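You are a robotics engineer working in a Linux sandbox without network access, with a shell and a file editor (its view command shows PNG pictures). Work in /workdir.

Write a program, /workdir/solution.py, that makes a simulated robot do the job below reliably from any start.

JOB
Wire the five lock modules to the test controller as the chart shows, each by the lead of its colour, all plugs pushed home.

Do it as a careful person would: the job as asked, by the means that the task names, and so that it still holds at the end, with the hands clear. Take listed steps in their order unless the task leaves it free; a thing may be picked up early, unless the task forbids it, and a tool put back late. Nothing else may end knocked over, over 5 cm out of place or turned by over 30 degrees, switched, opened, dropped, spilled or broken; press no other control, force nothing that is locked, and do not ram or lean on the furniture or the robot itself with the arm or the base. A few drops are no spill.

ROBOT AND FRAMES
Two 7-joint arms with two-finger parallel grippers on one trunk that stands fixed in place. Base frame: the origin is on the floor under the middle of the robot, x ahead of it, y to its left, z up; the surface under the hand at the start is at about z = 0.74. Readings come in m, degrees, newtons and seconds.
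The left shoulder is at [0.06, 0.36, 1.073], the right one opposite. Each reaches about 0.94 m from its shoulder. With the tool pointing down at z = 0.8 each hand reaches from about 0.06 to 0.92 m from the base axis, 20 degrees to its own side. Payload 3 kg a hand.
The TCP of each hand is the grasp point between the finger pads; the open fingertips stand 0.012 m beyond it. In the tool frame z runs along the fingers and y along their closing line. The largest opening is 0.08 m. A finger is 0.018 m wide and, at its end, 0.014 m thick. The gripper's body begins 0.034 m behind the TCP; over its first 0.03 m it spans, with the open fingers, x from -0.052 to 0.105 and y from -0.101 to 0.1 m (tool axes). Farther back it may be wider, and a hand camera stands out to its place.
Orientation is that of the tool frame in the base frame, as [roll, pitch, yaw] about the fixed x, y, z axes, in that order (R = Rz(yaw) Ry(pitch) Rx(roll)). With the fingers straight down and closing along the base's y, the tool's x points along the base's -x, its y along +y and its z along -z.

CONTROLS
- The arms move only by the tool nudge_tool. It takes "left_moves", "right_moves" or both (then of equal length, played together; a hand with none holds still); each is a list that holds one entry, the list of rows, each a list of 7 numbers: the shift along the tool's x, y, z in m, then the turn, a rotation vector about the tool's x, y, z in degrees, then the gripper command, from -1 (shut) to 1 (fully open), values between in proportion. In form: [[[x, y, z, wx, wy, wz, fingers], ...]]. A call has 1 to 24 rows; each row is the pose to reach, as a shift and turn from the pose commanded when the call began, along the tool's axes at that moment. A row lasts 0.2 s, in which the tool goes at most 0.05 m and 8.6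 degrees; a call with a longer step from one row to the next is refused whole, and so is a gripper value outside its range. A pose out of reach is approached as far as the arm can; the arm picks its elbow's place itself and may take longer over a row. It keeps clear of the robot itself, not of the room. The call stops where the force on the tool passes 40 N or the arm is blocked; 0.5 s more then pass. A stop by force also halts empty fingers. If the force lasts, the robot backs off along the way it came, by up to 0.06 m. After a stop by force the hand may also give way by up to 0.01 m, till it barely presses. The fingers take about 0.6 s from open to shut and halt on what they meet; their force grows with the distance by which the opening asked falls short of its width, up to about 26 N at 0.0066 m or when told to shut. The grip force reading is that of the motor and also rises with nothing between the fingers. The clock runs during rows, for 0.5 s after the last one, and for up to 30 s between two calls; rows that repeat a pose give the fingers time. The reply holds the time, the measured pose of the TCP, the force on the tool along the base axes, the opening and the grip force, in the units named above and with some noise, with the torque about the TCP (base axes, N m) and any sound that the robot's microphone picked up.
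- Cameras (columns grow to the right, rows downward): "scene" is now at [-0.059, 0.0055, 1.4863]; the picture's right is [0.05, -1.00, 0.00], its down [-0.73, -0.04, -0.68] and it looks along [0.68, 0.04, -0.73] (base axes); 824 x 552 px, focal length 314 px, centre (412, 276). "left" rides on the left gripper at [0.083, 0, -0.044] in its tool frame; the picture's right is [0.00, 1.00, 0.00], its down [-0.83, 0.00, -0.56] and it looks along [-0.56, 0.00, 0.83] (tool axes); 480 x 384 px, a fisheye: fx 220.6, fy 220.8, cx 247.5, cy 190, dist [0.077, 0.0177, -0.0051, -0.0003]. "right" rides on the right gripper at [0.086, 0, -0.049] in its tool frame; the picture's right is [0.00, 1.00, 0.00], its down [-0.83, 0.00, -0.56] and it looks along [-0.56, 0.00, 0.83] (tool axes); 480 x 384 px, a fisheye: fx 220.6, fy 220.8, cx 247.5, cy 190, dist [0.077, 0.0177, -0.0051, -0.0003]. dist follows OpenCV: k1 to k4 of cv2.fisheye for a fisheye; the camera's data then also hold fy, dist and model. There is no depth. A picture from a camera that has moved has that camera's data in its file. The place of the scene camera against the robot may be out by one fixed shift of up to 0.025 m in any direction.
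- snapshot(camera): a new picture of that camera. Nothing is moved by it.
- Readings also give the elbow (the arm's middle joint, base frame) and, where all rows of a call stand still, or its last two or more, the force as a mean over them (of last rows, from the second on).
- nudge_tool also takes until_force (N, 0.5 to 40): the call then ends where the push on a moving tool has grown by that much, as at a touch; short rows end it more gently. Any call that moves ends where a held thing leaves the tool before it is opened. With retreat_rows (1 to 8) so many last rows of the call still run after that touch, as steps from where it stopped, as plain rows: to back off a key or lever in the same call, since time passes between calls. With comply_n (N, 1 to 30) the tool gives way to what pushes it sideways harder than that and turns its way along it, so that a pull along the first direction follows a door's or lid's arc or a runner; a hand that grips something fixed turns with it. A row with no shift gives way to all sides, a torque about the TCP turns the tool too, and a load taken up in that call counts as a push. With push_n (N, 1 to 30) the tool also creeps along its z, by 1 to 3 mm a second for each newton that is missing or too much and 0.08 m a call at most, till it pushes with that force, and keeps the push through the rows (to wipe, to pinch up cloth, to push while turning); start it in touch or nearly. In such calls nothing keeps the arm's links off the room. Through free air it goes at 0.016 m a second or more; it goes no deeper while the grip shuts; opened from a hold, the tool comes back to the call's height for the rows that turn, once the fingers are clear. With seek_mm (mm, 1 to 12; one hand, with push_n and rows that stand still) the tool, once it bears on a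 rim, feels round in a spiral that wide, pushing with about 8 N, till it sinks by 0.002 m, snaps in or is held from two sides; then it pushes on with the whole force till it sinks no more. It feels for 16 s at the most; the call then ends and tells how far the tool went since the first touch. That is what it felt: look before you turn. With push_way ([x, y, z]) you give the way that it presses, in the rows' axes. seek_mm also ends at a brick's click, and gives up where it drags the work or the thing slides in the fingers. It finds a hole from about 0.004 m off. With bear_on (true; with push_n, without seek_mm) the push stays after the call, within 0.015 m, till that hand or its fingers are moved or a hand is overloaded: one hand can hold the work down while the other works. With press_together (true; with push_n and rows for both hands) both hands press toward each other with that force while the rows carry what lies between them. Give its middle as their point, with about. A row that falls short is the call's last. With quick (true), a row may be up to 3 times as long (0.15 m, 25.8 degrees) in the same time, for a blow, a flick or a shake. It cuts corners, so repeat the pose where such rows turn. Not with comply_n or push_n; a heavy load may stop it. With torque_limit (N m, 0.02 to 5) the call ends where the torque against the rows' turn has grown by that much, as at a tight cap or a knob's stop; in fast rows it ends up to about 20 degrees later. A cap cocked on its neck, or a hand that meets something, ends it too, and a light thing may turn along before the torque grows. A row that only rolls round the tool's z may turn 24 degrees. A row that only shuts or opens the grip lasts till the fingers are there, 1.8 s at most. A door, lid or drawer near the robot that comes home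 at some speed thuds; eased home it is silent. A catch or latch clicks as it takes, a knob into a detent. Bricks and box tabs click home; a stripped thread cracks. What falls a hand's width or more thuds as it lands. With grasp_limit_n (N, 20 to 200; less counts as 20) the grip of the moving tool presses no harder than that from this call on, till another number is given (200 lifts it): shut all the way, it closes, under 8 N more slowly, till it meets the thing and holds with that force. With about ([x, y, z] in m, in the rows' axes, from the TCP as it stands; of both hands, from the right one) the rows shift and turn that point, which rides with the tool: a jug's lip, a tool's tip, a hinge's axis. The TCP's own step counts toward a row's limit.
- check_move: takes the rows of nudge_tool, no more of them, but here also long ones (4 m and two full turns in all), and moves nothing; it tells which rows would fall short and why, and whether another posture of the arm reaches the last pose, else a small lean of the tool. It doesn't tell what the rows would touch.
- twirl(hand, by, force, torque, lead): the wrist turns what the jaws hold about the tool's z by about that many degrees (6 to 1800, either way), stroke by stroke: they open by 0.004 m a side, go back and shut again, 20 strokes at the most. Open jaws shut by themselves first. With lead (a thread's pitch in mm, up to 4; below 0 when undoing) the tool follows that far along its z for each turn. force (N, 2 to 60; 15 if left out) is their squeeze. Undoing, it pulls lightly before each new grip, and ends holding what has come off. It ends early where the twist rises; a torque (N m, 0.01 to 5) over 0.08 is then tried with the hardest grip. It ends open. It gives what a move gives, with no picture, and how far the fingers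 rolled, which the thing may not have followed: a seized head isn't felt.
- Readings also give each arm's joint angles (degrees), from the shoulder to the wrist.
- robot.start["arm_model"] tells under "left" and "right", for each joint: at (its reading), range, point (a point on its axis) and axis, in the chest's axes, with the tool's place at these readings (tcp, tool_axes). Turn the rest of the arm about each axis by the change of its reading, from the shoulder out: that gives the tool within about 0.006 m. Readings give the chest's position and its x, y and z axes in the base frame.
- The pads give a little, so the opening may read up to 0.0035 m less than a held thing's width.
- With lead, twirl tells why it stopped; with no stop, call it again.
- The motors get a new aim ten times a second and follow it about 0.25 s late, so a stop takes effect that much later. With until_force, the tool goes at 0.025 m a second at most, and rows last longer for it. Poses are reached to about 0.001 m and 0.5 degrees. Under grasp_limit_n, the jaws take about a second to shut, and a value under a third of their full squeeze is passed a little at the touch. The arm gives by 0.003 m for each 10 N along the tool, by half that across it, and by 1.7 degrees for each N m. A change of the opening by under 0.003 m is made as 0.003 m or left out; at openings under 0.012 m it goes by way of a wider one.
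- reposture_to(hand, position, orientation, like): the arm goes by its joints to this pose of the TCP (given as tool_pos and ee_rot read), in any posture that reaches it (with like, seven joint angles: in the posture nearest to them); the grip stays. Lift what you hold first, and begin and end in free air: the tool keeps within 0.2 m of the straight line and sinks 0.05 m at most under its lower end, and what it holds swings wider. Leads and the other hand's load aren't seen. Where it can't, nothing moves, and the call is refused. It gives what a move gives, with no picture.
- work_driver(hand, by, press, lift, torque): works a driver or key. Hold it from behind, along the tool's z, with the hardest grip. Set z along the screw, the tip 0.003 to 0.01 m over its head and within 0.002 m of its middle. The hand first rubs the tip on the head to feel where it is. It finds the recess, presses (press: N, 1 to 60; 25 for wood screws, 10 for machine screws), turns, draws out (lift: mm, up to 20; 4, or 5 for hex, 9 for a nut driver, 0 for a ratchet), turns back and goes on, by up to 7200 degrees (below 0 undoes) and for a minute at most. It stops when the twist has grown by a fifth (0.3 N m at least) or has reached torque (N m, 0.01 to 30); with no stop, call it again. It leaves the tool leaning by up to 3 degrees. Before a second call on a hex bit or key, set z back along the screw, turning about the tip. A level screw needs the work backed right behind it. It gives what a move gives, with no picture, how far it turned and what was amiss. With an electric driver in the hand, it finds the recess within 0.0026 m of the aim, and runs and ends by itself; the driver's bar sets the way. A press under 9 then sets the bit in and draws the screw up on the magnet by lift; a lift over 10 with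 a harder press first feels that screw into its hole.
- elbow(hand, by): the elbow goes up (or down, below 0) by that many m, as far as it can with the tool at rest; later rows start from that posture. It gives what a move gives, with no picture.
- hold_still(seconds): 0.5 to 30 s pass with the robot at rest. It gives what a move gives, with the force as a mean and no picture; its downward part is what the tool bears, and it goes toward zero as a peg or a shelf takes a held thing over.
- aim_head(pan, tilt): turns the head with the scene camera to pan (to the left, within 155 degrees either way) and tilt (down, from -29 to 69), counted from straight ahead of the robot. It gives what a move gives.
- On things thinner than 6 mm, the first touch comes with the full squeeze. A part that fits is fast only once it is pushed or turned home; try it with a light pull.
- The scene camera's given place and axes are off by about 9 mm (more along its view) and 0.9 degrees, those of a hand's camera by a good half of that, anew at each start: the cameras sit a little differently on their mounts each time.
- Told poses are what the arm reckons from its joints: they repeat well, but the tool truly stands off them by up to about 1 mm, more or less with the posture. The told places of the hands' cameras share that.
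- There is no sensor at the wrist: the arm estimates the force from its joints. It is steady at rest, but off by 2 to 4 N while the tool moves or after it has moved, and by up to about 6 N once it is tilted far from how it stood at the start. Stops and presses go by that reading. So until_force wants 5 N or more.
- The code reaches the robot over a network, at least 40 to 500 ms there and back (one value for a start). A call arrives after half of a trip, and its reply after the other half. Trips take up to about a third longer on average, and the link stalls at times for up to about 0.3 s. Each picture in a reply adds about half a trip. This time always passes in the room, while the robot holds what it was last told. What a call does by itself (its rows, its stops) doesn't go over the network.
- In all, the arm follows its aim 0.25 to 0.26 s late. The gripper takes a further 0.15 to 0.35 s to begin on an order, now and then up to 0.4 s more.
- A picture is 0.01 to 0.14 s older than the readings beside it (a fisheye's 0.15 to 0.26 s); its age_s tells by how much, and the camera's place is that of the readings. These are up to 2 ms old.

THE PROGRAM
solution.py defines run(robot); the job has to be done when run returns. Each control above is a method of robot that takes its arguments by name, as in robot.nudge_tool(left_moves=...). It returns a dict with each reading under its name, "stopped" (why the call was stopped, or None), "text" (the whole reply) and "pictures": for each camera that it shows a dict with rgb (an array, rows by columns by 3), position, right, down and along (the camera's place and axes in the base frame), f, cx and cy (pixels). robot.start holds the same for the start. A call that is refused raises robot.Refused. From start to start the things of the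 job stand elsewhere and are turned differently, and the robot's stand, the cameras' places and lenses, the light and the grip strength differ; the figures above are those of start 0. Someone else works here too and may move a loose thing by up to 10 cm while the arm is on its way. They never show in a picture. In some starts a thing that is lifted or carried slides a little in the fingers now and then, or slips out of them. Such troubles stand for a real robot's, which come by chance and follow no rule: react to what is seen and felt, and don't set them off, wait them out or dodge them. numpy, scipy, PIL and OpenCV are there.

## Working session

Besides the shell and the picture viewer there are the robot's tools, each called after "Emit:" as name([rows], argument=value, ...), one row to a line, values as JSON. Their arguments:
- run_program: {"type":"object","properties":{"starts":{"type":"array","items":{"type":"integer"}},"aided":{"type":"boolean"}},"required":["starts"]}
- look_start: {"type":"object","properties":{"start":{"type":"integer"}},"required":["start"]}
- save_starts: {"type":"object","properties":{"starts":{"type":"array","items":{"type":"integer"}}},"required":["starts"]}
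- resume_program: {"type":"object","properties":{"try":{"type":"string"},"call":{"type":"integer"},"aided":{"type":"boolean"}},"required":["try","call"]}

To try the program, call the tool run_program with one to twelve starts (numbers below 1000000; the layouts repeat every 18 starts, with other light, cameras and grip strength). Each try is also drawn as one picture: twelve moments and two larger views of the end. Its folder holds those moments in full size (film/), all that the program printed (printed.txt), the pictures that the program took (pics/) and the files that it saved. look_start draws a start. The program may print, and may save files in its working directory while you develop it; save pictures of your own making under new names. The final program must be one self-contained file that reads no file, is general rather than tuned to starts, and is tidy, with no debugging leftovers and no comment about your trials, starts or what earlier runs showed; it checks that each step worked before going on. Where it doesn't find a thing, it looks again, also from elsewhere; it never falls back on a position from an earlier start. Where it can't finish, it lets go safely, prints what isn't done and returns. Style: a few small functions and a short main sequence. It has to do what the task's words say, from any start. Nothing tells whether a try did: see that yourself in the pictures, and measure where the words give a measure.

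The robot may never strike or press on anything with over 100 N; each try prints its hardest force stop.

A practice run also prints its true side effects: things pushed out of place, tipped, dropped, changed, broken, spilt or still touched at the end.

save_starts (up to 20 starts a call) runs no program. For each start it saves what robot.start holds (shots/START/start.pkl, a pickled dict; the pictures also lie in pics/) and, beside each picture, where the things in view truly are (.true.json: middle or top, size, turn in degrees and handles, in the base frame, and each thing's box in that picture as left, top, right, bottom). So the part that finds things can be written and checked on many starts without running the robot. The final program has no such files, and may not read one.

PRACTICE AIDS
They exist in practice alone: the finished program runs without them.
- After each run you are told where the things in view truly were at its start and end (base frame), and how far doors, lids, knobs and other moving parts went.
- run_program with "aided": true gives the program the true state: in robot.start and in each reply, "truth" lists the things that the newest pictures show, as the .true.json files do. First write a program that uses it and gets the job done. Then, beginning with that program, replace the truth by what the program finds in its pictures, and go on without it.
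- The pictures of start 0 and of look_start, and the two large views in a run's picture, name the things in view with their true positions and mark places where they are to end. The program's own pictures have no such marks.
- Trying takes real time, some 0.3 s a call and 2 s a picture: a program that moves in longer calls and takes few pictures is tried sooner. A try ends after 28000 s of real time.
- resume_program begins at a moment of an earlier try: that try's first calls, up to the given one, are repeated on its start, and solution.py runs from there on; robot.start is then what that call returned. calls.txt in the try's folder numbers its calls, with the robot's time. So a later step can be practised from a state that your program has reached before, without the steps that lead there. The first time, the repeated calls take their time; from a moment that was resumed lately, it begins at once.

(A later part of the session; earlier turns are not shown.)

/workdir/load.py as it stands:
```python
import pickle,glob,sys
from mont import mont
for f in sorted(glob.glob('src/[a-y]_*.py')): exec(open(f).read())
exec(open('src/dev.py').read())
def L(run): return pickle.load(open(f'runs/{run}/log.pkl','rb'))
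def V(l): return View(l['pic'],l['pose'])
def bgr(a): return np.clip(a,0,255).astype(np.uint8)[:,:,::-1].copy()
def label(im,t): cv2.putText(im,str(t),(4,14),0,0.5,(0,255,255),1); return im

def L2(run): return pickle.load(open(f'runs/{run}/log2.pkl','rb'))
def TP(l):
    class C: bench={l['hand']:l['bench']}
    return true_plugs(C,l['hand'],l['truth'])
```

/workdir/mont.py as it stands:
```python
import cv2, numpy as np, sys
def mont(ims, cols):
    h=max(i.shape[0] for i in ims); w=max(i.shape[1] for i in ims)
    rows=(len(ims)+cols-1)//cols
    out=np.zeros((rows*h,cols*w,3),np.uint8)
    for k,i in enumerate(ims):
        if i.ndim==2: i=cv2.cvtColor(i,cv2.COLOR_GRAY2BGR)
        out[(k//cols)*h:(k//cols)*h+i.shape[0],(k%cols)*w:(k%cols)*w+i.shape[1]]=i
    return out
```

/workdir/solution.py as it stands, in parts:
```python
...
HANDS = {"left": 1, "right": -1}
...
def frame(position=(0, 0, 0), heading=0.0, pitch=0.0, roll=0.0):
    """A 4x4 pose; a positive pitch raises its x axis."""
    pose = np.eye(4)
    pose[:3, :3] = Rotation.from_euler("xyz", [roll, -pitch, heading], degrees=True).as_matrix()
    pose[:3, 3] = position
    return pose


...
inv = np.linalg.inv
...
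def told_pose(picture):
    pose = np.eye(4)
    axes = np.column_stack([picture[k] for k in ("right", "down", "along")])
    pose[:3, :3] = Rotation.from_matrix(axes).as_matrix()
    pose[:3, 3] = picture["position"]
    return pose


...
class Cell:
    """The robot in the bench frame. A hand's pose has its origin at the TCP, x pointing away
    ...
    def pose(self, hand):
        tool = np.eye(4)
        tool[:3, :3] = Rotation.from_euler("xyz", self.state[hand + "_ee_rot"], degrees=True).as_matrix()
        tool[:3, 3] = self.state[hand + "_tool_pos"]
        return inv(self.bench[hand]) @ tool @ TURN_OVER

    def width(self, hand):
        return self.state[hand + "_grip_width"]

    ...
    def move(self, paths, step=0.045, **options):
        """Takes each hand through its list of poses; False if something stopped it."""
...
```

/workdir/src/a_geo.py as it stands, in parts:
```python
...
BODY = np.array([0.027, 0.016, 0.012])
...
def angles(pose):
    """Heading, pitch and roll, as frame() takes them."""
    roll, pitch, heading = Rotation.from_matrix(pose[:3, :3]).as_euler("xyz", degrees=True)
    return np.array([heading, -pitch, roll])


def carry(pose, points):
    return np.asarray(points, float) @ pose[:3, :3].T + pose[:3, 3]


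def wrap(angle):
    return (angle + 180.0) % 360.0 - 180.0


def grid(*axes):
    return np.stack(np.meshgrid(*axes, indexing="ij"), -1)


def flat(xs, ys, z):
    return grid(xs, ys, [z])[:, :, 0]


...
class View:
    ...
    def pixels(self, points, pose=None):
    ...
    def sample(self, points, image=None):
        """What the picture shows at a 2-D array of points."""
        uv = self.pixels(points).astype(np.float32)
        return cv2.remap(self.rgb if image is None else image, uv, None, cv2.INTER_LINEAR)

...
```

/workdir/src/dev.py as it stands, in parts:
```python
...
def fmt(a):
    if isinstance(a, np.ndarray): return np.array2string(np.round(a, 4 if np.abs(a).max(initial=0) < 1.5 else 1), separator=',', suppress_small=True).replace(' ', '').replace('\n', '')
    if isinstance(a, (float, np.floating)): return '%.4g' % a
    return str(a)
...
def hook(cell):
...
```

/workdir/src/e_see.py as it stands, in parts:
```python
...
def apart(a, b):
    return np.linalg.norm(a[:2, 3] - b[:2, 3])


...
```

View /workdir/v/a.png

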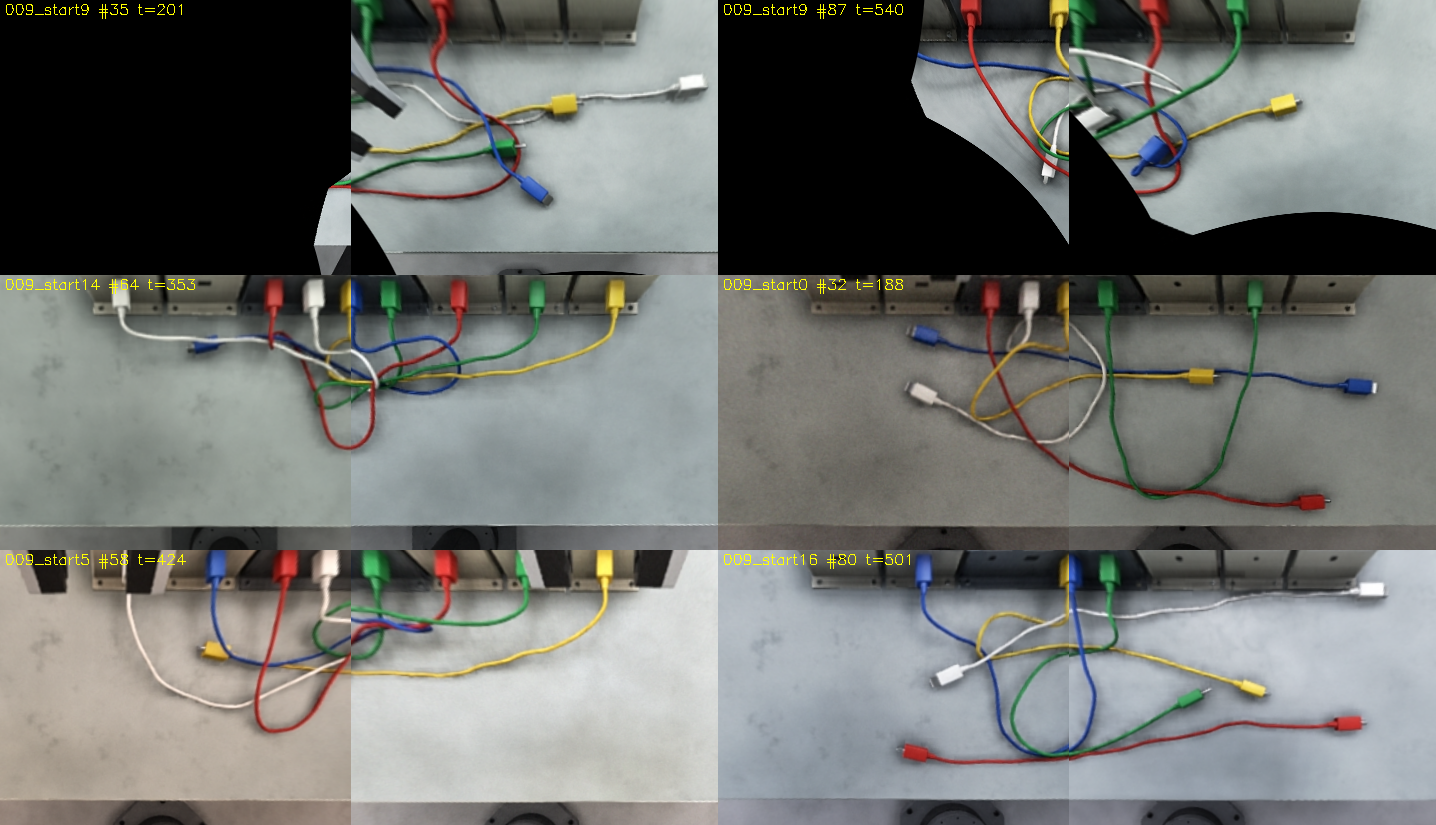

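```bash
cd /workdir && sed -n '108,122p' runs/009_start9/calls.txt | cut -c1-260; python3 - <<'E'
exec(open('load.py').read())
g=L('009_start9')
for k in (32,33,34,35,36,37,58,59,60,62,70,71,72):
    l=g[k]; P=l['bench']@l['grip']; print(k,l['hand'],l['tag'],l['time'],fmt(P[:3,3]),fmt(angles(P)))
E
grep -n "survey #32\|survey #68\|survey #59" runs/009_start9/log.txt | cut -c1-330; ls runs/009_start9/film | head -20
```

```text
108 197.9 s nudge_tool
109 199.0 s nudge_tool
110 199.9 s nudge_tool
111 200.8 s nudge_tool
112 201.3 s snapshot
113 201.8 s snapshot
114 205.3 s nudge_tool
115 205.8 s snapshot
116 208.5 s nudge_tool
117 210.6 s nudge_tool
118 211.9 s nudge_tool
119 213.0 s nudge_tool
120 216.7 s nudge_tool
121 217.2 s snapshot
122 218.8 s nudge_tool
32 left survey 188.0 [0.4631,0.1956,0.9537] [0.,-10.2,-0.3]
33 right survey 188.0 [0.427,-0.2842,0.8935] [0.1,5.9,-0.2]
34 left look_closely 192.8 [0.443,0.0486,0.9194] [-38.4,-6.1,-0.]
35 left survey 200.8 [0.4126,-0.2165,0.8374] [-128.8,7.2,0.2]
36 right survey 200.8 [0.4222,-0.3697,0.9083] [-0.1,6.3,-0.3]
37 right look_closely 205.3 [0.4591,-0.4137,0.8816] [-29.2,5.7,-0.]
58 left look_closely 339.3 [0.4259,0.0588,0.9028] [-31.2,-0.5,0.1]
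59 left survey 347.5 [0.3923,-0.2125,0.8524] [-123.6,9.2,0.1]
60 right survey 347.5 [0.429,-0.3223,0.8948] [44.4,5.4,-0.7]
62 right plug_in 369.3 [0.397,-0.303,0.797] [-123.1,11.8,0.5]
70 right look_closely 449.6 [0.443,-0.1706,0.8649] [38.8,5.4,0.2]
71 left survey 458.8 [0.4656,0.3037,0.9223] [-0.1,-1.3,0.4]
72 right survey 458.8 [0.456,-0.1093,0.8444] [77.1,7.9,-2.]
60:[188.0] survey #32  FINGER:-146,42,137/1.2 J2:-74,-422,-80/0.9 J1:-194,86,97/0.6 J4:-199,-240,-131/1.0 DOOR:-151,-203,-81/0.6 POWER:-100,-276,-85/0.8!BAD(0.7 -0.3 -1.9 h178 p2)
107:[347.5] survey #59 MISSING J4:-200,-243,-124/1.0 POWER:-98,-276,-81/0.8!BAD(0.8 0.2 1.1 h179 p-0)
128:[444.0] survey #68  FINGER:-139,51,119/1.5 J2:-109,-60,-57/1.3!BAD(4.2 4.4 -4.9 h-28 p-11) J4:-149,-147,-43/1.0 DOOR:-178,-153,-78/1.0 POWER:-97,-276,-74/0.8!BAD(0.7 -0.4 1.1 h180 p-0)
00_0s.png
01_24s.png
02_48s.png
03_72s.png
04_97s.png
05_123s.png
06_170s.png
07_217s.png
08_280s.png
09_356s.png
10_452s.png
11_541s.png
```

View /workdir/runs/009_start9/film.png

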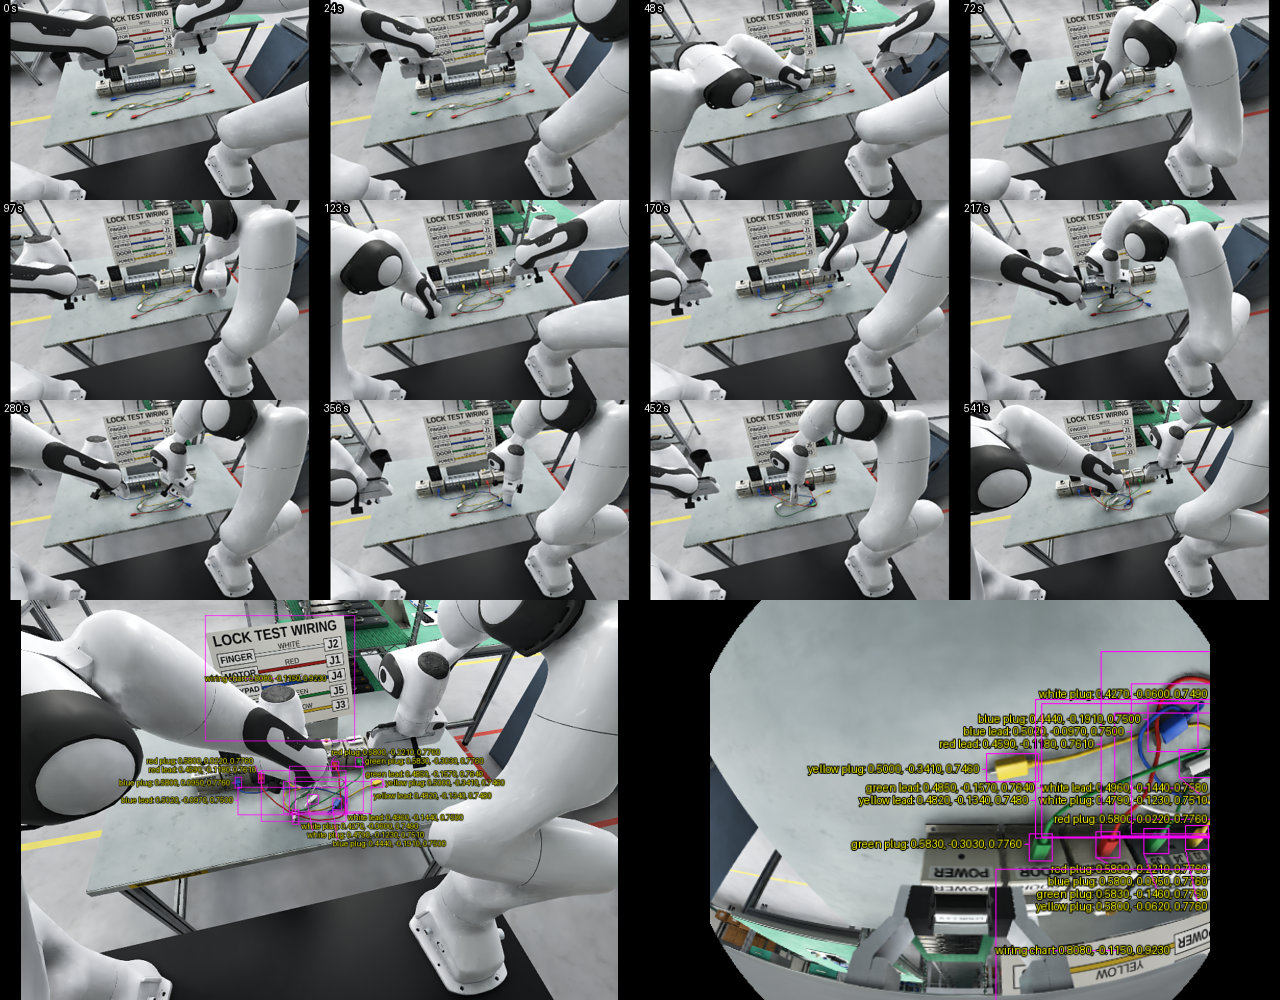

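```bash
cd /workdir && sed -n '94,107p' runs/009_start9/calls.txt | tr '\n' ';' ; cat > mk.py <<'E'
# usage: mk.py run test.py -> solution.py with that run's calibration
exec(open('load.py').read())
g=L(sys.argv[1]); B={};F={}
for l in g: B[l['hand']]=l['bench'].tolist(); F[l['hand']]=(inv(inv(l['bench'])@told_pose(l['pic']))@l['pose']).tolist()
src=''.join(open(f).read() for f in sorted(glob.glob('src/[a-y]_*.py')))+open('src/dev.py').read()
src+=f'''
MAX_STEPS=22
def restore(robot):
    cell=Cell(robot); hook(cell)
    cell.bench={{h:np.array(v) for h,v in {B}.items()}}; cell.lens_fix={{h:np.array(v) for h,v in {F}.items()}}
    cell.fingers={{h:(0.0 if cell.state[h+'_grip_force']>8 else cell.width(h)) for h in HANDS}}
    return cell
'''+open(sys.argv[2]).read()
open('solution.py','w').write(src)
E
cat > x.py <<'E'
def run(robot):
    cell=restore(robot)
    for k in range(3):
        print({h:(fmt(cell.pose(h)[:3,3]),fmt(angles(cell.pose(h)))) for h in HANDS})
        cell.move({hand: [frame((-0.10, side * 0.2 - 0.02, 0.21), 0, -15)] for hand, side in HANDS.items()})
        print(cell.state['text'][:1500] if k==0 else {k:v for k,v in cell.state.items() if 'joint' in k or 'short' in k})
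    print({h:(fmt(cell.pose(h)[:3,3]),fmt(angles(cell.pose(h)))) for h in HANDS})
E
python3 mk.py 009_start9 x.py
```

```text
94 172.2 s nudge_tool;95 174.3 s nudge_tool;96 175.8 s nudge_tool;97 176.9 s nudge_tool;98 180.1 s nudge_tool;99 181.6 s nudge_tool;100 182.9 s nudge_tool;101 184.5 s nudge_tool;102 188.0 s nudge_tool;103 188.5 s snapshot;104 189.1 s snapshot;105 192.8 s nudge_tool;106 193.3 s snapshot;107 196.8 s nudge_tool;
```

Emit:
resume_program(try="009_start9", call=101, aided=true)

```text
start 9: the program ran to its end; ended at 190 s after 3 calls; force stops 0; side effects: none; picture: runs/010_start9/film.png
truly, at the start (base frame, m): white lead middle [0.493, -0.227, 0.743]; white plug middle [0.463, 0.03, 0.746], turned 9.0 degrees; white plug middle [0.523, -0.485, 0.746], turned -171.0 degrees; red lead middle [0.43, -0.232, 0.742]; red plug middle [0.387, 0.025, 0.746], turned 9.0 degrees; red plug middle [0.469, -0.49, 0.746], turned -171.0 degrees; blue lead middle [0.546, -0.126, 0.742]; blue plug middle [0.546, 0.134, 0.746], turned 0.0 degrees; blue plug middle [0.542, -0.387, 0.746], turned 180.0 degrees; green lead middle [0.452, -0.012, 0.742]; green plug middle [0.464, 0.251, 0.746], turned -2.0 degrees; green plug middle [0.453, -0.274, 0.746], turned -173.0 degrees; yellow lead middle [0.461, -0.079, 0.744]; yellow plug middle [0.43, 0.163, 0.746], turned 31.0 degrees; yellow plug middle [0.481, -0.332, 0.746], turned -163.0 degrees; wiring chart middle [0.808, -0.115, 0.923], turned -86.0 degrees
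truly, at the end (base frame, m): white lead middle [0.503, -0.241, 0.743]; white plug middle [0.448, -0.017, 0.748], turned 47.0 degrees; white plug middle [0.524, -0.491, 0.746], turned -171.0 degrees; red lead middle [0.434, -0.181, 0.751]; red plug middle [0.401, 0.025, 0.748], turned 3.0 degrees; red plug middle [0.581, -0.22, 0.776], turned -90.0 degrees; blue lead middle [0.51, -0.105, 0.756]; blue plug middle [0.58, 0.096, 0.776], turned -90.0 degrees; blue plug middle [0.397, -0.305, 0.749], turned 144.0 degrees; green lead middle [0.458, -0.1, 0.748]; green plug middle [0.583, -0.146, 0.776], turned -91.0 degrees; green plug middle [0.446, -0.271, 0.749], turned -174.0 degrees; yellow lead middle [0.485, -0.133, 0.749]; yellow plug middle [0.581, -0.062, 0.776], turned -90.0 degrees; yellow plug middle [0.497, -0.341, 0.749], turned 7.0 degrees; wiring chart middle [0.808, -0.115, 0.923], turned -86.0 degrees
{'left': ('[-0.1994,0.4082,0.2197]', '[-0.2094,-0.2,0.2]'), 'right': ('[-0.2224,-0.2207,0.1104]', '[0.,21.2,-0.5]')}
time: 187.3
left_tool_pos: [0.4628, 0.1937, 0.9536]
left_ee_rot: [179.9, -10.0, -179.9]
left_force: [0.8, -0.5, 0.2]
left_wrist_torque: [-0.12, 0.27, -0.25]
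left_grip_width: 0.0246
left_grip_force: 0.1
left_joint angles: [61.8, -5.7, -40.5, 140.9, 0.0, 52.7, 21.8]
left_elbow: [0.122, 0.358, 1.394]
right_tool_pos: [0.4268, -0.2851, 0.8936]
right_ee_rot: [-179.6, 6.0, -179.9]
right_force: [-0.3, -0.2, 1.2]
right_wrist_torque: [-0.03, 0.1, 0.14]
right_grip_width: 0.0357
right_grip_force: 0.1
right_joint angles: [-24.5, 14.9, 43.6, 132.8, 156.6, -32.7, -143.2]
right_elbow: [0.2099, -0.366, 1.3631]
right hand out of reach, approached as far as the arm can: row 4 (row 4: joint 6 at its end (1 is at the shoulder); short by 0.028 m and 6.0 degrees)
left joints allow a turn about the tool's z of: [270.0, -90.0]
right joints allow a turn about the tool's z of: [260.0, -60.0]
chest position: [0.0002, 0.0001, 1.073]
chest axes: [[1.0, 0.0, 0.0], [0.0, 1.0, 0.0], [0.0, 0.0, 1.0]]
head pan, tilt: [-13.0, 52.1]
{'left': ('[-0.1322,0.2557,0.2137]', '[0.1,-10.,0.1]'), 'right': ('[-0.1703,-0.2208,0.1525]', '[0.,6.,-0.4]')}
{'left_joint angles': [63.6, 2.1, -39.4, 133.6, 8.2, 56.6, 18.9], 'right_joint angles': [-14.5, 13.5, 31.5, 131.5, 163.5, -32.7, -150.5], "left joints allow a turn about the tool's z of": [220.0, -100.0], "right joints allow a turn about the tool's z of": [270.0, -60.0]}
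{'left': ('[-0.1172,0.2182,0.2119]', '[0.1,-12.8,-0.3]'), 'right': ('[-0.1687,-0.2204,0.154]', '[0.,5.6,-0.3]')}
{'left_joint angles': [63.2, 9.5, -37.2, 125.6, 13.9, 61.2, 17.3], 'right_joint angles': [-14.4, 13.8, 31.6, 131.3, 163.2, -32.7, -150.2], "left joints allow a turn about the tool's z of": [230.0, -130.0], "right joints allow a turn about the tool's z of": [270.0, -60.0]}
{'left': ('[-0.0996,0.1822,0.2106]', '[-0.2,-14.9,0.]'), 'right': ('[-0.1681,-0.2198,0.1533]', '[0.,5.5,-0.3]')}
```

```bash
cd /workdir && cat > t8.py <<'E'
exec(open('load.py').read())
ims=[]; H=[]
for s in (0,4,5,9,14,16):
    g=L(f'009_start{s}')
    for k,l in enumerate(g):
        if 'held' in l: H.append((s,k,l))
pickle.dump(H,open('held009.pkl','wb'))
sel=[h for h in H if h[2]['colour']=='white'][:8]+[h for h in H if h[2]['colour']!='white'][::5]
for s,k,l in sel[:18]:
    v=V(l); p=l['grip']@l['held']
    t=min([q for c,q in TP(l) if c==l['colour']],key=lambda q:apart(q,p))
    u0,v0=v.pixels(p[:3,3]).astype(int)
    im=cv2.resize(bgr(v.rgb[v0-60:v0+50,u0-55:u0+55]),None,fx=2,fy=2,interpolation=cv2.INTER_CUBIC)
    ims.append(label(im,f'{s} {k} {l["socket"]}'))
cv2.imwrite('v/a.png',mont(ims,6))
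E
python3 t8.py
```

```text
(no output)
```

View /workdir/v/a.png

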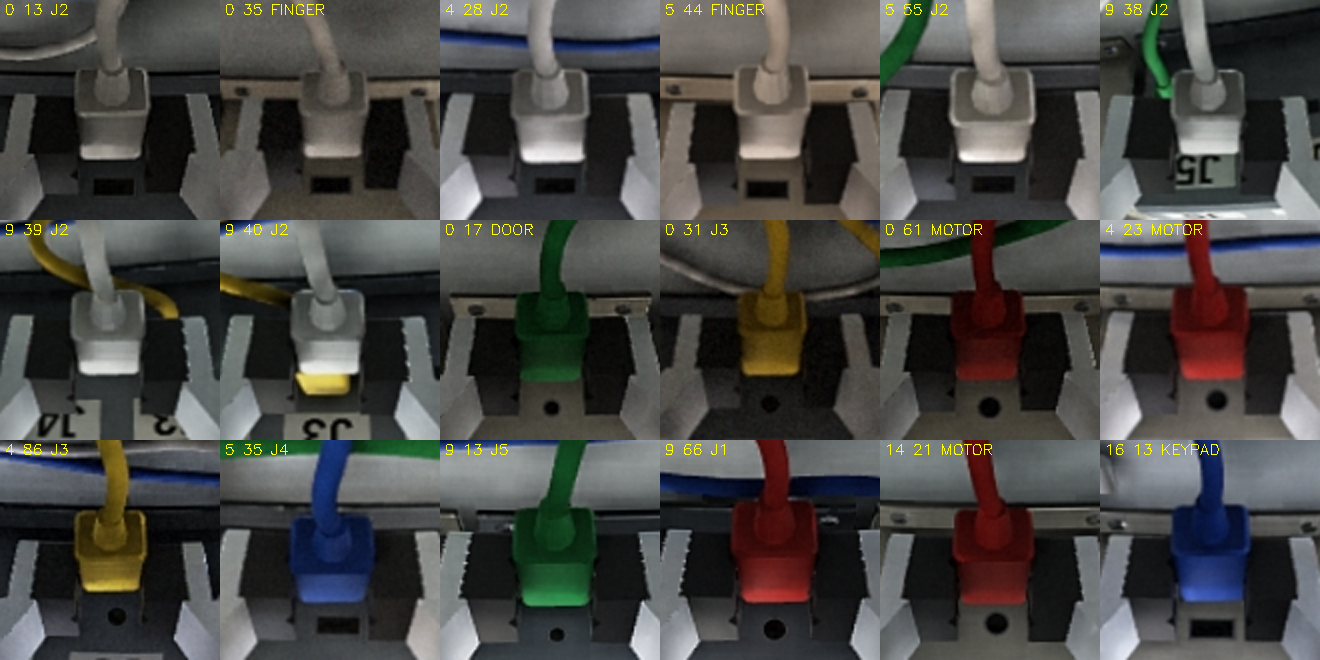

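```bash
cd /workdir && cat > src/e_zfit.py <<'E'


def body_edges(size):
    """Pairs of points on either side of the edges that a camera behind and above a plug sees."""
    a, b, c = size / 2
    t, d = np.linspace(-1, 1, 6), 0.0005
    edges = [(flat([a], 0.7 * b * t, c), (0, 0, d)), (flat([-a], 0.7 * b * t, c), (0, 0, d)),
             (flat([-a], [-0.8 * b, -0.7 * b, -0.6 * b, 0.6 * b, 0.7 * b, 0.8 * b], -c), (0, 0, d))]
    for y in (-b, b):
        edges += [(flat(0.7 * a * t, [y], c), (0, d, 0)), (grid([-a], [y], 0.7 * c * t), (0, d, 0))]
    return np.array([[points.reshape(-1, 3) + side * np.array(across) for points, across in edges] for side in (1, -1)])


def fit_edges(view, pose, size, reach=(0.012, 0.005, 21)):
    """The pose, slid and pitched from the given one, whose edges the view shows best; and how well."""
    image = np.log(cv2.GaussianBlur(view.rgb, (0, 0), 0.5) + 10)
    edges, weights = body_edges(size), np.array([2, 2, 1.5, 0.7, 0.7, 0.7, 0.7])
    x = z = pitch = 0.0
    for (dx, dz, dp), steps in ((reach, (13, 26, 15)), ((0.002, 0.0008, 3), (9, 11, 7))):
        slides = grid(x + np.linspace(-dx, dx, steps[0]), [0], z + np.linspace(-dz, dz, steps[1])).reshape(-1, 1, 3)
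        pitches = pitch + np.linspace(-dp, dp, steps[2])
        scores = []
        for p in pitches:
            seen = view.sample(carry(pose, slides + carry(frame(pitch=p), edges.reshape(-1, 3))), image)
            seen = seen.reshape(len(slides), *edges.shape)
            contrast = np.linalg.norm((seen[:, 0] - seen[:, 1]).mean(2), axis=2)
            scores.append(np.tanh(contrast / 0.6) @ weights / weights.sum())
        i, j = np.unravel_index(np.argmax(scores), np.shape(scores))
        (x, _, z), pitch = slides[j, 0], pitches[i]
    return pose @ frame((x, 0, z), 0, pitch), scores[i][j]
E
cat > t9.py <<'E'
exec(open('load.py').read())
H=pickle.load(open('held009.pkl','rb')); rng=np.random.default_rng(0); E=[]; ims=[]
t0=time.time()
for s,k,l in H:
    v=V(l); p=l['grip']@l['held']
    t=min([q for c,q in TP(l) if c==l['colour']],key=lambda q:apart(q,p))
    if abs(wrap(angles(t)[0]-angles(p)[0]))>90: t=t@frame(heading=180)
    start=p@frame((rng.uniform(-.004,.004),0,rng.uniform(-.002,.002)),0,rng.uniform(-8,8))
    f,sc=fit_edges(v,start,BODY)
    d=(f[:3,3]-t[:3,3])*1000; dp=angles(f)[1]-angles(t)[1]; E.append([*d,dp,sc])
    if abs(dp)>3 or abs(d[0])>3 or abs(d[2])>2.5:
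        print(s,k,l['socket'],fmt(d),round(dp,1),round(sc,2),'true pitch',round(angles(t)[1]))
        u0,v0=v.pixels(p[:3,3]).astype(int)
        im=cv2.resize(bgr(v.rgb[v0-45:v0+45,u0-40:u0+40]),None,fx=3,fy=3,interpolation=cv2.INTER_CUBIC)
        for q in v.pixels(carry(f,body_edges(BODY).mean(0).reshape(-1,3))): cv2.circle(im,(int((q[0]-u0+40.5)*3),int((q[1]-v0+45.5)*3)),1,(255,0,255),-1)
        ims.append(label(im,f'{s} {k}'))
E=np.array(E); print(len(E),np.round(np.median(E,0),2),np.round(E.std(0),2),E[:,4].min(),(time.time()-t0)/len(E))
if ims: cv2.imwrite('v/a.png',mont(ims[:10],5))
E
python3 t9.py
```

```text
0 13 J2 [15.5,-0.9,-2.3] -20.2 0.91 true pitch 0
0 17 DOOR [-1.2,-0.2,1.7] 14.4 0.73 true pitch 0
0 21 J1 [3.5,0.2,-1.9] -0.1 0.71 true pitch 0
0 25 J5 [3.6,-0.3,-3.3] 2.4 0.83 true pitch 1
0 29 J3 [13.1,-0.4,-1.] -20.2 0.86 true pitch 0
0 30 J3 [-3.1,0.3,0.6] -0.5 0.79 true pitch -4
0 31 J3 [9.,0.,-4.7] 4.8 0.85 true pitch -1
0 35 FINGER [9.4,0.2,4.4] -8.4 0.82 true pitch 0
0 42 KEYPAD [-1.8,-0.3,3.6] 14.3 0.74 true pitch -2
0 49 J4 [-5.1,-1.1,2.2] 6.3 0.69 true pitch 0
0 50 J4 [7.6,-1.,-5.1] 3.5 0.81 true pitch -4
0 57 POWER [6.9,-0.3,-4.5] 4.2 0.79 true pitch 0
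0 61 MOTOR [-7.7,-0.1,4.2] 7.8 0.65 true pitch 0
4 13 J1 [6.6,0.9,-5.2] 5.0 0.82 true pitch 5
4 14 J1 [3.4,1.2,-3.5] 1.6 0.85 true pitch -3
4 15 J1 [5.5,1.2,-5.] 5.0 0.75 true pitch 5
4 23 MOTOR [5.,-0.7,-3.1] 4.0 0.78 true pitch 0
4 24 MOTOR [7.7,0.1,-3.7] 4.1 0.8 true pitch -2
4 28 J2 [16.9,-0.,-1.7] -19.3 0.86 true pitch 0
4 32 J5 [7.1,1.6,-7.5] -6.5 0.79 true pitch 0
4 84 J3 [-3.2,2.1,-1.5] 1.7 0.93 true pitch -4
5 13 J5 [-9.3,-1.5,-0.4] 21.0 0.6 true pitch 0
5 17 MOTOR [6.1,0.,-3.2] 0.7 0.82 true pitch 0
5 21 DOOR [6.,-0.1,-3.3] 1.0 0.65 true pitch 0
5 28 KEYPAD [14.4,-0.9,4.1] -10.6 0.83 true pitch -7
5 35 J4 [8.1,-0.2,-4.1] 2.4 0.83 true pitch -7
5 44 FINGER [11.4,0.2,4.6] -4.8 0.84 true pitch -2
5 48 J1 [3.5,-0.2,-1.4] 4.4 0.82 true pitch 0
5 55 J2 [2.5,-0.6,-2.3] 3.6 0.93 true pitch -4
5 67 J3 [13.7,-0.9,-0.1] -20.5 0.91 true pitch 0
9 21 MOTOR [5.8,-1.,-1.7] 1.4 0.74 true pitch 0
9 28 KEYPAD [6.6,-0.6,-2.9] 4.1 0.74 true pitch 0
9 38 J2 [5.6,-1.,-2.8] 4.5 0.88 true pitch 0
9 39 J2 [5.1,0.,-1.8] 0.3 0.83 true pitch 1
9 62 J4 [0.1,-0.7,-3.] -7.2 0.8 true pitch -11
9 66 J1 [3.9,0.2,-2.4] 0.8 0.81 true pitch 0
9 67 J1 [7.9,1.,-3.8] 4.2 0.82 true pitch -1
14 17 J5 [-6.6,0.6,-4.3] -20.9 0.81 true pitch 0
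14 21 MOTOR [7.7,0.7,-2.5] 2.0 0.71 true pitch 0
14 28 J4 [6.,0.5,-3.2] 3.3 0.86 true pitch 0
14 32 POWER [9.1,0.9,-4.3] 4.5 0.87 true pitch 0
14 36 DOOR [7.7,0.7,-4.4] 1.2 0.7 true pitch 0
14 50 FINGER [8.4,0.1,2.1] -20.8 0.79 true pitch 2
14 54 J1 [6.5,0.6,-3.1] 3.5 0.81 true pitch 0
16 13 KEYPAD [0.7,-0.2,1.7] 14.2 0.78 true pitch 0
16 17 J5 [7.2,0.2,-3.8] 4.8 0.79 true pitch 0
16 34 J3 [4.6,0.1,-3.1] 3.4 0.9 true pitch 0
59 [ 4.97  0.01 -2.13  1.99  0.82] [5.58 0.84 2.6  8.53 0.08] 0.6049551415560116 0.05400268102096299
```

```bash
cd /workdir; ls; cat build.sh; cat src/a_geo.py src/b_rig.py src/c_cell.py
```

```text
ba.py
ba0.pkl
base.py
brief.py
build.sh
ex1.py
ex2.py
ex3.py
ex4.py
ex5.py
ex6.py
ex7.py
geo.py
held009.pkl
load.py
mk.py
mont.py
orth.py
pics
pushes.py
replay.py
runs
shots
solution.py
src
start0
t1.py
t2.py
t3.py
t4.py
t5.py
t6.py
t7.py
t8.py
t9.py
v
x.py
cd /workdir && cat src/[a-y]_*.py src/dev.py src/z_run.py > solution.py && python3 -m pyflakes solution.py 2>/dev/null; python3 -c "import ast;ast.parse(open('solution.py').read())"
"""Wires the five lock modules to the test controller.

Work is planned in the bench frame: its origin lies on the table under the controller's middle
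socket, x runs into the sockets, y to the left, z up. Lengths are in m, angles in degrees.
"""
import functools
import time
from collections import Counter, namedtuple

import cv2
import numpy as np
from scipy import ndimage
from scipy.optimize import least_squares
from scipy.spatial.transform import Rotation

HANDS = {"left": 1, "right": -1}
TABLE_Z = 0.74

# The rig. Cases: (y of the middle, half width, height). Sockets: (y, kind).
CASES = {"FINGER": (0.248, 0.041, 0.065), "KEYPAD": (0.158, 0.042, 0.065),
         "controller": (0.0, 0.110, 0.069), "MOTOR": (-0.1577, 0.041, 0.065),
         "DOOR": (-0.2407, 0.034, 0.065), "POWER": (-0.3236, 0.041, 0.065)}
SOCKETS = {"FINGER": (0.248, "flat"), "KEYPAD": (0.158, "flat"), "J1": (0.084, "barrel"),
           "J2": (0.042, "flat"), "J3": (0.0, "barrel"), "J4": (-0.042, "flat"),
           "J5": (-0.084, "jack"), "MOTOR": (-0.1577, "barrel"), "DOOR": (-0.2407, "jack"),
           "POWER": (-0.3236, "barrel")}
SOCKET_Z = 0.035
OPENING = {"flat": (0.0135, 0.0055), "barrel": (0.0065, 0.0065), "jack": (0.0047, 0.0047)}
PIN = {"flat": 0.008, "barrel": 0.009, "jack": 0.013}
BODY = np.array([0.027, 0.016, 0.012])

# The chart: each lead's two sockets, the left one first.
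WIRING = {"white": ("FINGER", "J2"), "red": ("J1", "MOTOR"), "blue": ("KEYPAD", "J4"),
          "green": ("J5", "DOOR"), "yellow": ("J3", "POWER")}


# ---------------------------------------------------------------- geometry

def frame(position=(0, 0, 0), heading=0.0, pitch=0.0, roll=0.0):
    """A 4x4 pose; a positive pitch raises its x axis."""
    pose = np.eye(4)
    pose[:3, :3] = Rotation.from_euler("xyz", [roll, -pitch, heading], degrees=True).as_matrix()
    pose[:3, 3] = position
    return pose


def angles(pose):
    """Heading, pitch and roll, as frame() takes them."""
    roll, pitch, heading = Rotation.from_matrix(pose[:3, :3]).as_euler("xyz", degrees=True)
    return np.array([heading, -pitch, roll])


def carry(pose, points):
    return np.asarray(points, float) @ pose[:3, :3].T + pose[:3, 3]


def wrap(angle):
    return (angle + 180.0) % 360.0 - 180.0


def grid(*axes):
    return np.stack(np.meshgrid(*axes, indexing="ij"), -1)


def flat(xs, ys, z):
    return grid(xs, ys, [z])[:, :, 0]


def raised(pose, height):
    return frame((0, 0, height)) @ pose


def socket_at(name):
    return np.array([0.0, SOCKETS[name][0], SOCKET_Z])


inv = np.linalg.inv


class View:
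    """A picture together with the pose of its camera."""

    def __init__(self, picture, pose):
        self.picture, self.pose = picture, pose
        self.rgb = picture["rgb"].astype(np.float32)
        self.centre = np.array([picture["cx"], picture["cy"]])
        self.focal = np.array([picture["f"], picture.get("fy", picture["f"])])

    def pixels(self, points, pose=None):
        p = carry(inv(self.pose if pose is None else pose), points)
        if "dist" not in self.picture:
            return self.centre + self.focal * p[..., :2] / p[..., 2:]
        r = np.hypot(p[..., :1], p[..., 1:2]) + 1e-12
        t = np.arctan2(r, p[..., 2:])
        bent = t * np.polyval([*self.picture["dist"][::-1], 1.0], t * t)
        return self.centre + self.focal * p[..., :2] / r * bent

    def sample(self, points, image=None):
        """What the picture shows at a 2-D array of points."""
        uv = self.pixels(points).astype(np.float32)
        return cv2.remap(self.rgb if image is None else image, uv, None, cv2.INTER_LINEAR)

    def colours(self):
        """How strongly each pixel shows each lead's colour; a plug's top reaches about 1."""
        table = self.sample(flat(np.arange(-0.25, -0.03, 0.005), self.pose[1, 3] + np.arange(-0.15, 0.15, 0.005), 0))
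        rgb = self.rgb / np.median(table[table.max(2) > 20], 0)
        grey = rgb.mean(2)
        plain = np.where((np.ptp(rgb, axis=2) < 0.25 * grey) & (grey > 0.6), grey, 1.0)
        r, g, b = np.moveaxis(rgb, 2, 0) * 128 / cv2.medianBlur(np.minimum(plain * 128, 255).astype(np.uint8), 81)
        maps = {"red": (r - np.maximum(g, b)) / 0.8, "green": (g - np.maximum(r, b)) / 0.4,
                "blue": (b - np.maximum(r, g)) / 0.5, "yellow": (np.minimum(r, g) - b) / 0.7}
        maps = {colour: np.clip(m, 0, 1.3) for colour, m in maps.items()}
        white = np.clip((np.minimum(r, np.minimum(g, b)) - 1) / 0.35, -0.6, 1)
        return {**maps, "white": np.where(sum(maps.values()) > 0.25, np.float32(-0.15), white)}


def told_pose(picture):
    pose = np.eye(4)
    axes = np.column_stack([picture[k] for k in ("right", "down", "along")])
    pose[:3, :3] = Rotation.from_matrix(axes).as_matrix()
    pose[:3, 3] = picture["position"]
    return pose


class GiveUp(Exception):
    """The job can't be finished."""


# ---------------------------------------------------------------- finding the rig

def rig_pattern(step):
    """Points on and round the rig, with the brightness and warmth that they should show."""
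    rows = []
    for y in np.arange(-0.40, 0.33, step):
        case = next((n for n, (mid, half, _) in CASES.items() if abs(y - mid) < half), None)
        beside = not -0.366 < y < 0.29
        label = case == "controller" and abs((y + 0.021) % 0.042 - 0.021) < 0.015
        if beside:
            rows += [(x, y, 0.0, 0.6, 0.0) for x in (-0.02, 0.0, 0.02)]
            continue
        top = CASES[case][2] if case else 0.065
        front, lid, warm = {None: (0.15, 0.3, 0.0), "controller": (0.25, 0.5, -1.0)}.get(case, (0.45, 0.8, 1.0))
        rows += [(-0.022, y, 0.0, 0.6, 0.0)]
        rows += [(0.0, y, z, front, warm) for z in (0.012, 0.024, 0.043)]
        rows += [(0.0, y, 0.055, *((0.45, 0.0) if label else (front, warm))),
                 (0.013, y, top, *((0.85, 0.0) if label else (lid, warm))), (0.023, y, top, lid, warm)]
        if case in ("KEYPAD", "POWER") and abs(y - CASES[case][0]) < 0.032:
            rows += [(0.044, y, z, 0.1, 0.0) for z in (0.10, 0.13)] if case == "KEYPAD" else [(0.025, y, 0.077, 0.1, 0.0)]
    rows = np.array(rows)
    return rows[:, :3], rows[:, 3:]


def match_rig(view, xs, ys, headings, step):
    """The place (x, y, heading) among the given ones where the view looks most like the rig."""
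    points, wanted = rig_pattern(step)
    rgb = cv2.GaussianBlur(view.rgb, (0, 0), 0.8) + 8
    warmth = np.log(rgb[..., 0] / rgb[..., 2])
    looks = np.dstack([np.log(rgb.mean(2)), np.clip(warmth - np.median(warmth), -0.2, 0.2)])
    wanted = (wanted - wanted.mean(0)) / wanted.std(0)
    shifts = grid(xs, ys, [TABLE_Z]).reshape(-1, 1, 3)
    best = (-1.0, None)
    for heading in headings:
        seen = view.sample(shifts + carry(frame(heading=heading), points), looks)
        seen -= seen.mean(1, keepdims=True)
        score = ((seen * wanted).mean(1) / (seen.std(1) + 0.02)).mean(1)
        k = score.argmax()
        best = max(best, (score[k], (*shifts[k, 0, :2], heading)), key=lambda b: b[0])
    return best[0], np.array(best[1])


def rig_in_scene(view):
    _, (x, y, heading) = match_rig(view, np.arange(0.45, 0.95, 0.012), np.arange(-0.35, 0.35, 0.012),
                                   np.arange(-30, 31, 3.0), 0.014)
    near = np.arange(-0.016, 0.017, 0.002)
    return match_rig(view, x + near, y + near, heading + np.arange(-3, 3.1, 0.5), 0.005)


def rig_from_hand(view):
    """The shift and turn of the bench frame that puts the near sockets on dark spots, or None."""
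    light, eye = np.log(cv2.GaussianBlur(view.rgb.mean(2), (0, 0), 0.6) + 4), view.pose[:3, 3]
    ring = [(0, 0, 0), (0, 0.01, 0), (0, -0.01, 0), *grid([0], [-0.007, 0, 0.007], [-0.007, 0.007]).reshape(-1, 3)]
    points = np.array([socket_at(name) + ring for name in SOCKETS if faces(view, name)])
    shifts = grid(np.arange(-0.055, 0.055, 0.0015), np.arange(-0.055, 0.055, 0.0015), [0]).reshape(-1, 1, 3)
    best, found = 0.55, None
    for heading in np.arange(-4, 4.1, 0.5):
        turn = frame((0, eye[1], 0), heading) @ frame((0, -eye[1], 0))
        seen = view.sample(carry(turn, points.reshape(-1, 3) + shifts), light).reshape(len(shifts), len(points), -1)
        score = np.tanh(np.maximum(seen[..., 1:].min(2) - seen[..., 0], 0) / 0.35).mean(1)
        if score.max() > best:
            best, found = score.max(), turn @ frame(shifts[score.argmax(), 0])
    dbg("hand rig", best)
    return found


def faces(view, name):
    way = socket_at(name) - view.pose[:3, 3]
    return abs(way[1]) < 0.95 * way[0]

# ---------------------------------------------------------------- the robot

TURN_OVER = np.diag([-1.0, 1.0, -1.0, 1.0])


class Cell:
    """The robot in the bench frame. A hand's pose has its origin at the TCP, x pointing away
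    from the camera, y along the closing line and z from the fingers up to the wrist."""

    def __init__(self, robot):
        self.robot, self.state = robot, robot.start
        self.bench = {hand: frame((0, 0, TABLE_Z)) for hand in HANDS}
        self.lens_fix = {hand: np.eye(4) for hand in HANDS}
        self.fingers = {hand: 0.08 for hand in HANDS}
        self.sounds = ""

    def pose(self, hand):
        tool = np.eye(4)
        tool[:3, :3] = Rotation.from_euler("xyz", self.state[hand + "_ee_rot"], degrees=True).as_matrix()
        tool[:3, 3] = self.state[hand + "_tool_pos"]
        return inv(self.bench[hand]) @ tool @ TURN_OVER

    def width(self, hand):
        return self.state[hand + "_grip_width"]

    def nudge(self, poses, **options):
        """One call; poses holds each moving hand's rows, as poses relative to the present one."""
        moves = {}
        for hand, steps in poses.items():
            steps = [TURN_OVER @ step @ TURN_OVER for step in steps]
            moves[hand + "_moves"] = [[[*step[:3, 3].tolist(),
                                        *Rotation.from_matrix(step[:3, :3]).as_rotvec(degrees=True).tolist(),
                                        self.fingers[hand] / 0.04 - 1] for step in steps]]
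        self.state = self.robot.nudge_tool(**moves, **options)
        self.sounds += str(self.state.get("heard", ""))
        return not self.state["stopped"]

    def move(self, paths, step=0.045, **options):
        """Takes each hand through its list of poses; False if something stopped it."""
        begin = {hand: self.pose(hand) for hand in paths}
        rows = {hand: rows_along([begin[hand], *path], step) for hand, path in paths.items()}
        count = max(len(r) for r in rows.values())
        rows = {hand: [r[k * len(r) // count] for k in range(count)] for hand, r in rows.items()}
        for k in range(0, count, 24):
            if not self.nudge({h: [inv(begin[h]) @ p for p in r[k:k + 24]] for h, r in rows.items()}, **options):
                return False
            begin = {hand: r[k:k + 24][-1] for hand, r in rows.items()}
        return True

    def shift(self, hand, way):
        """A straight move from where the hand was last sent."""
        here = self.pose(hand)
        return self.move({hand: [frame(way) @ here]})

    def grip(self, hand, opening):
        self.fingers[hand] = opening
        self.nudge({hand: [np.eye(4)]})
        return self.width(hand)

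    def look(self, hand):
        """A picture from a hand's camera, once the picture has caught up with the arm."""
        time.sleep(0.25)
        picture = self.robot.snapshot(camera=hand)["pictures"][hand]
        return View(picture, self.camera(hand, picture))

    def camera(self, hand, picture):
        return inv(self.bench[hand]) @ told_pose(picture) @ self.lens_fix[hand]


def rows_along(poses, step):
    """Poses in straight lines through the given ones; the heading never passes through 180."""
    rows = []
    for a, b in zip(poses, poses[1:]):
        shift, turn = b[:3, 3] - a[:3, 3], angles(b) - angles(a)
        count = int(max(np.linalg.norm(shift) / step, np.linalg.norm(turn) / 8.0)) + 1
        rows += [frame(a[:3, 3] + shift * k, *(angles(a) + turn * k)) for k in np.arange(1, count + 1) / count]
    return rows
```

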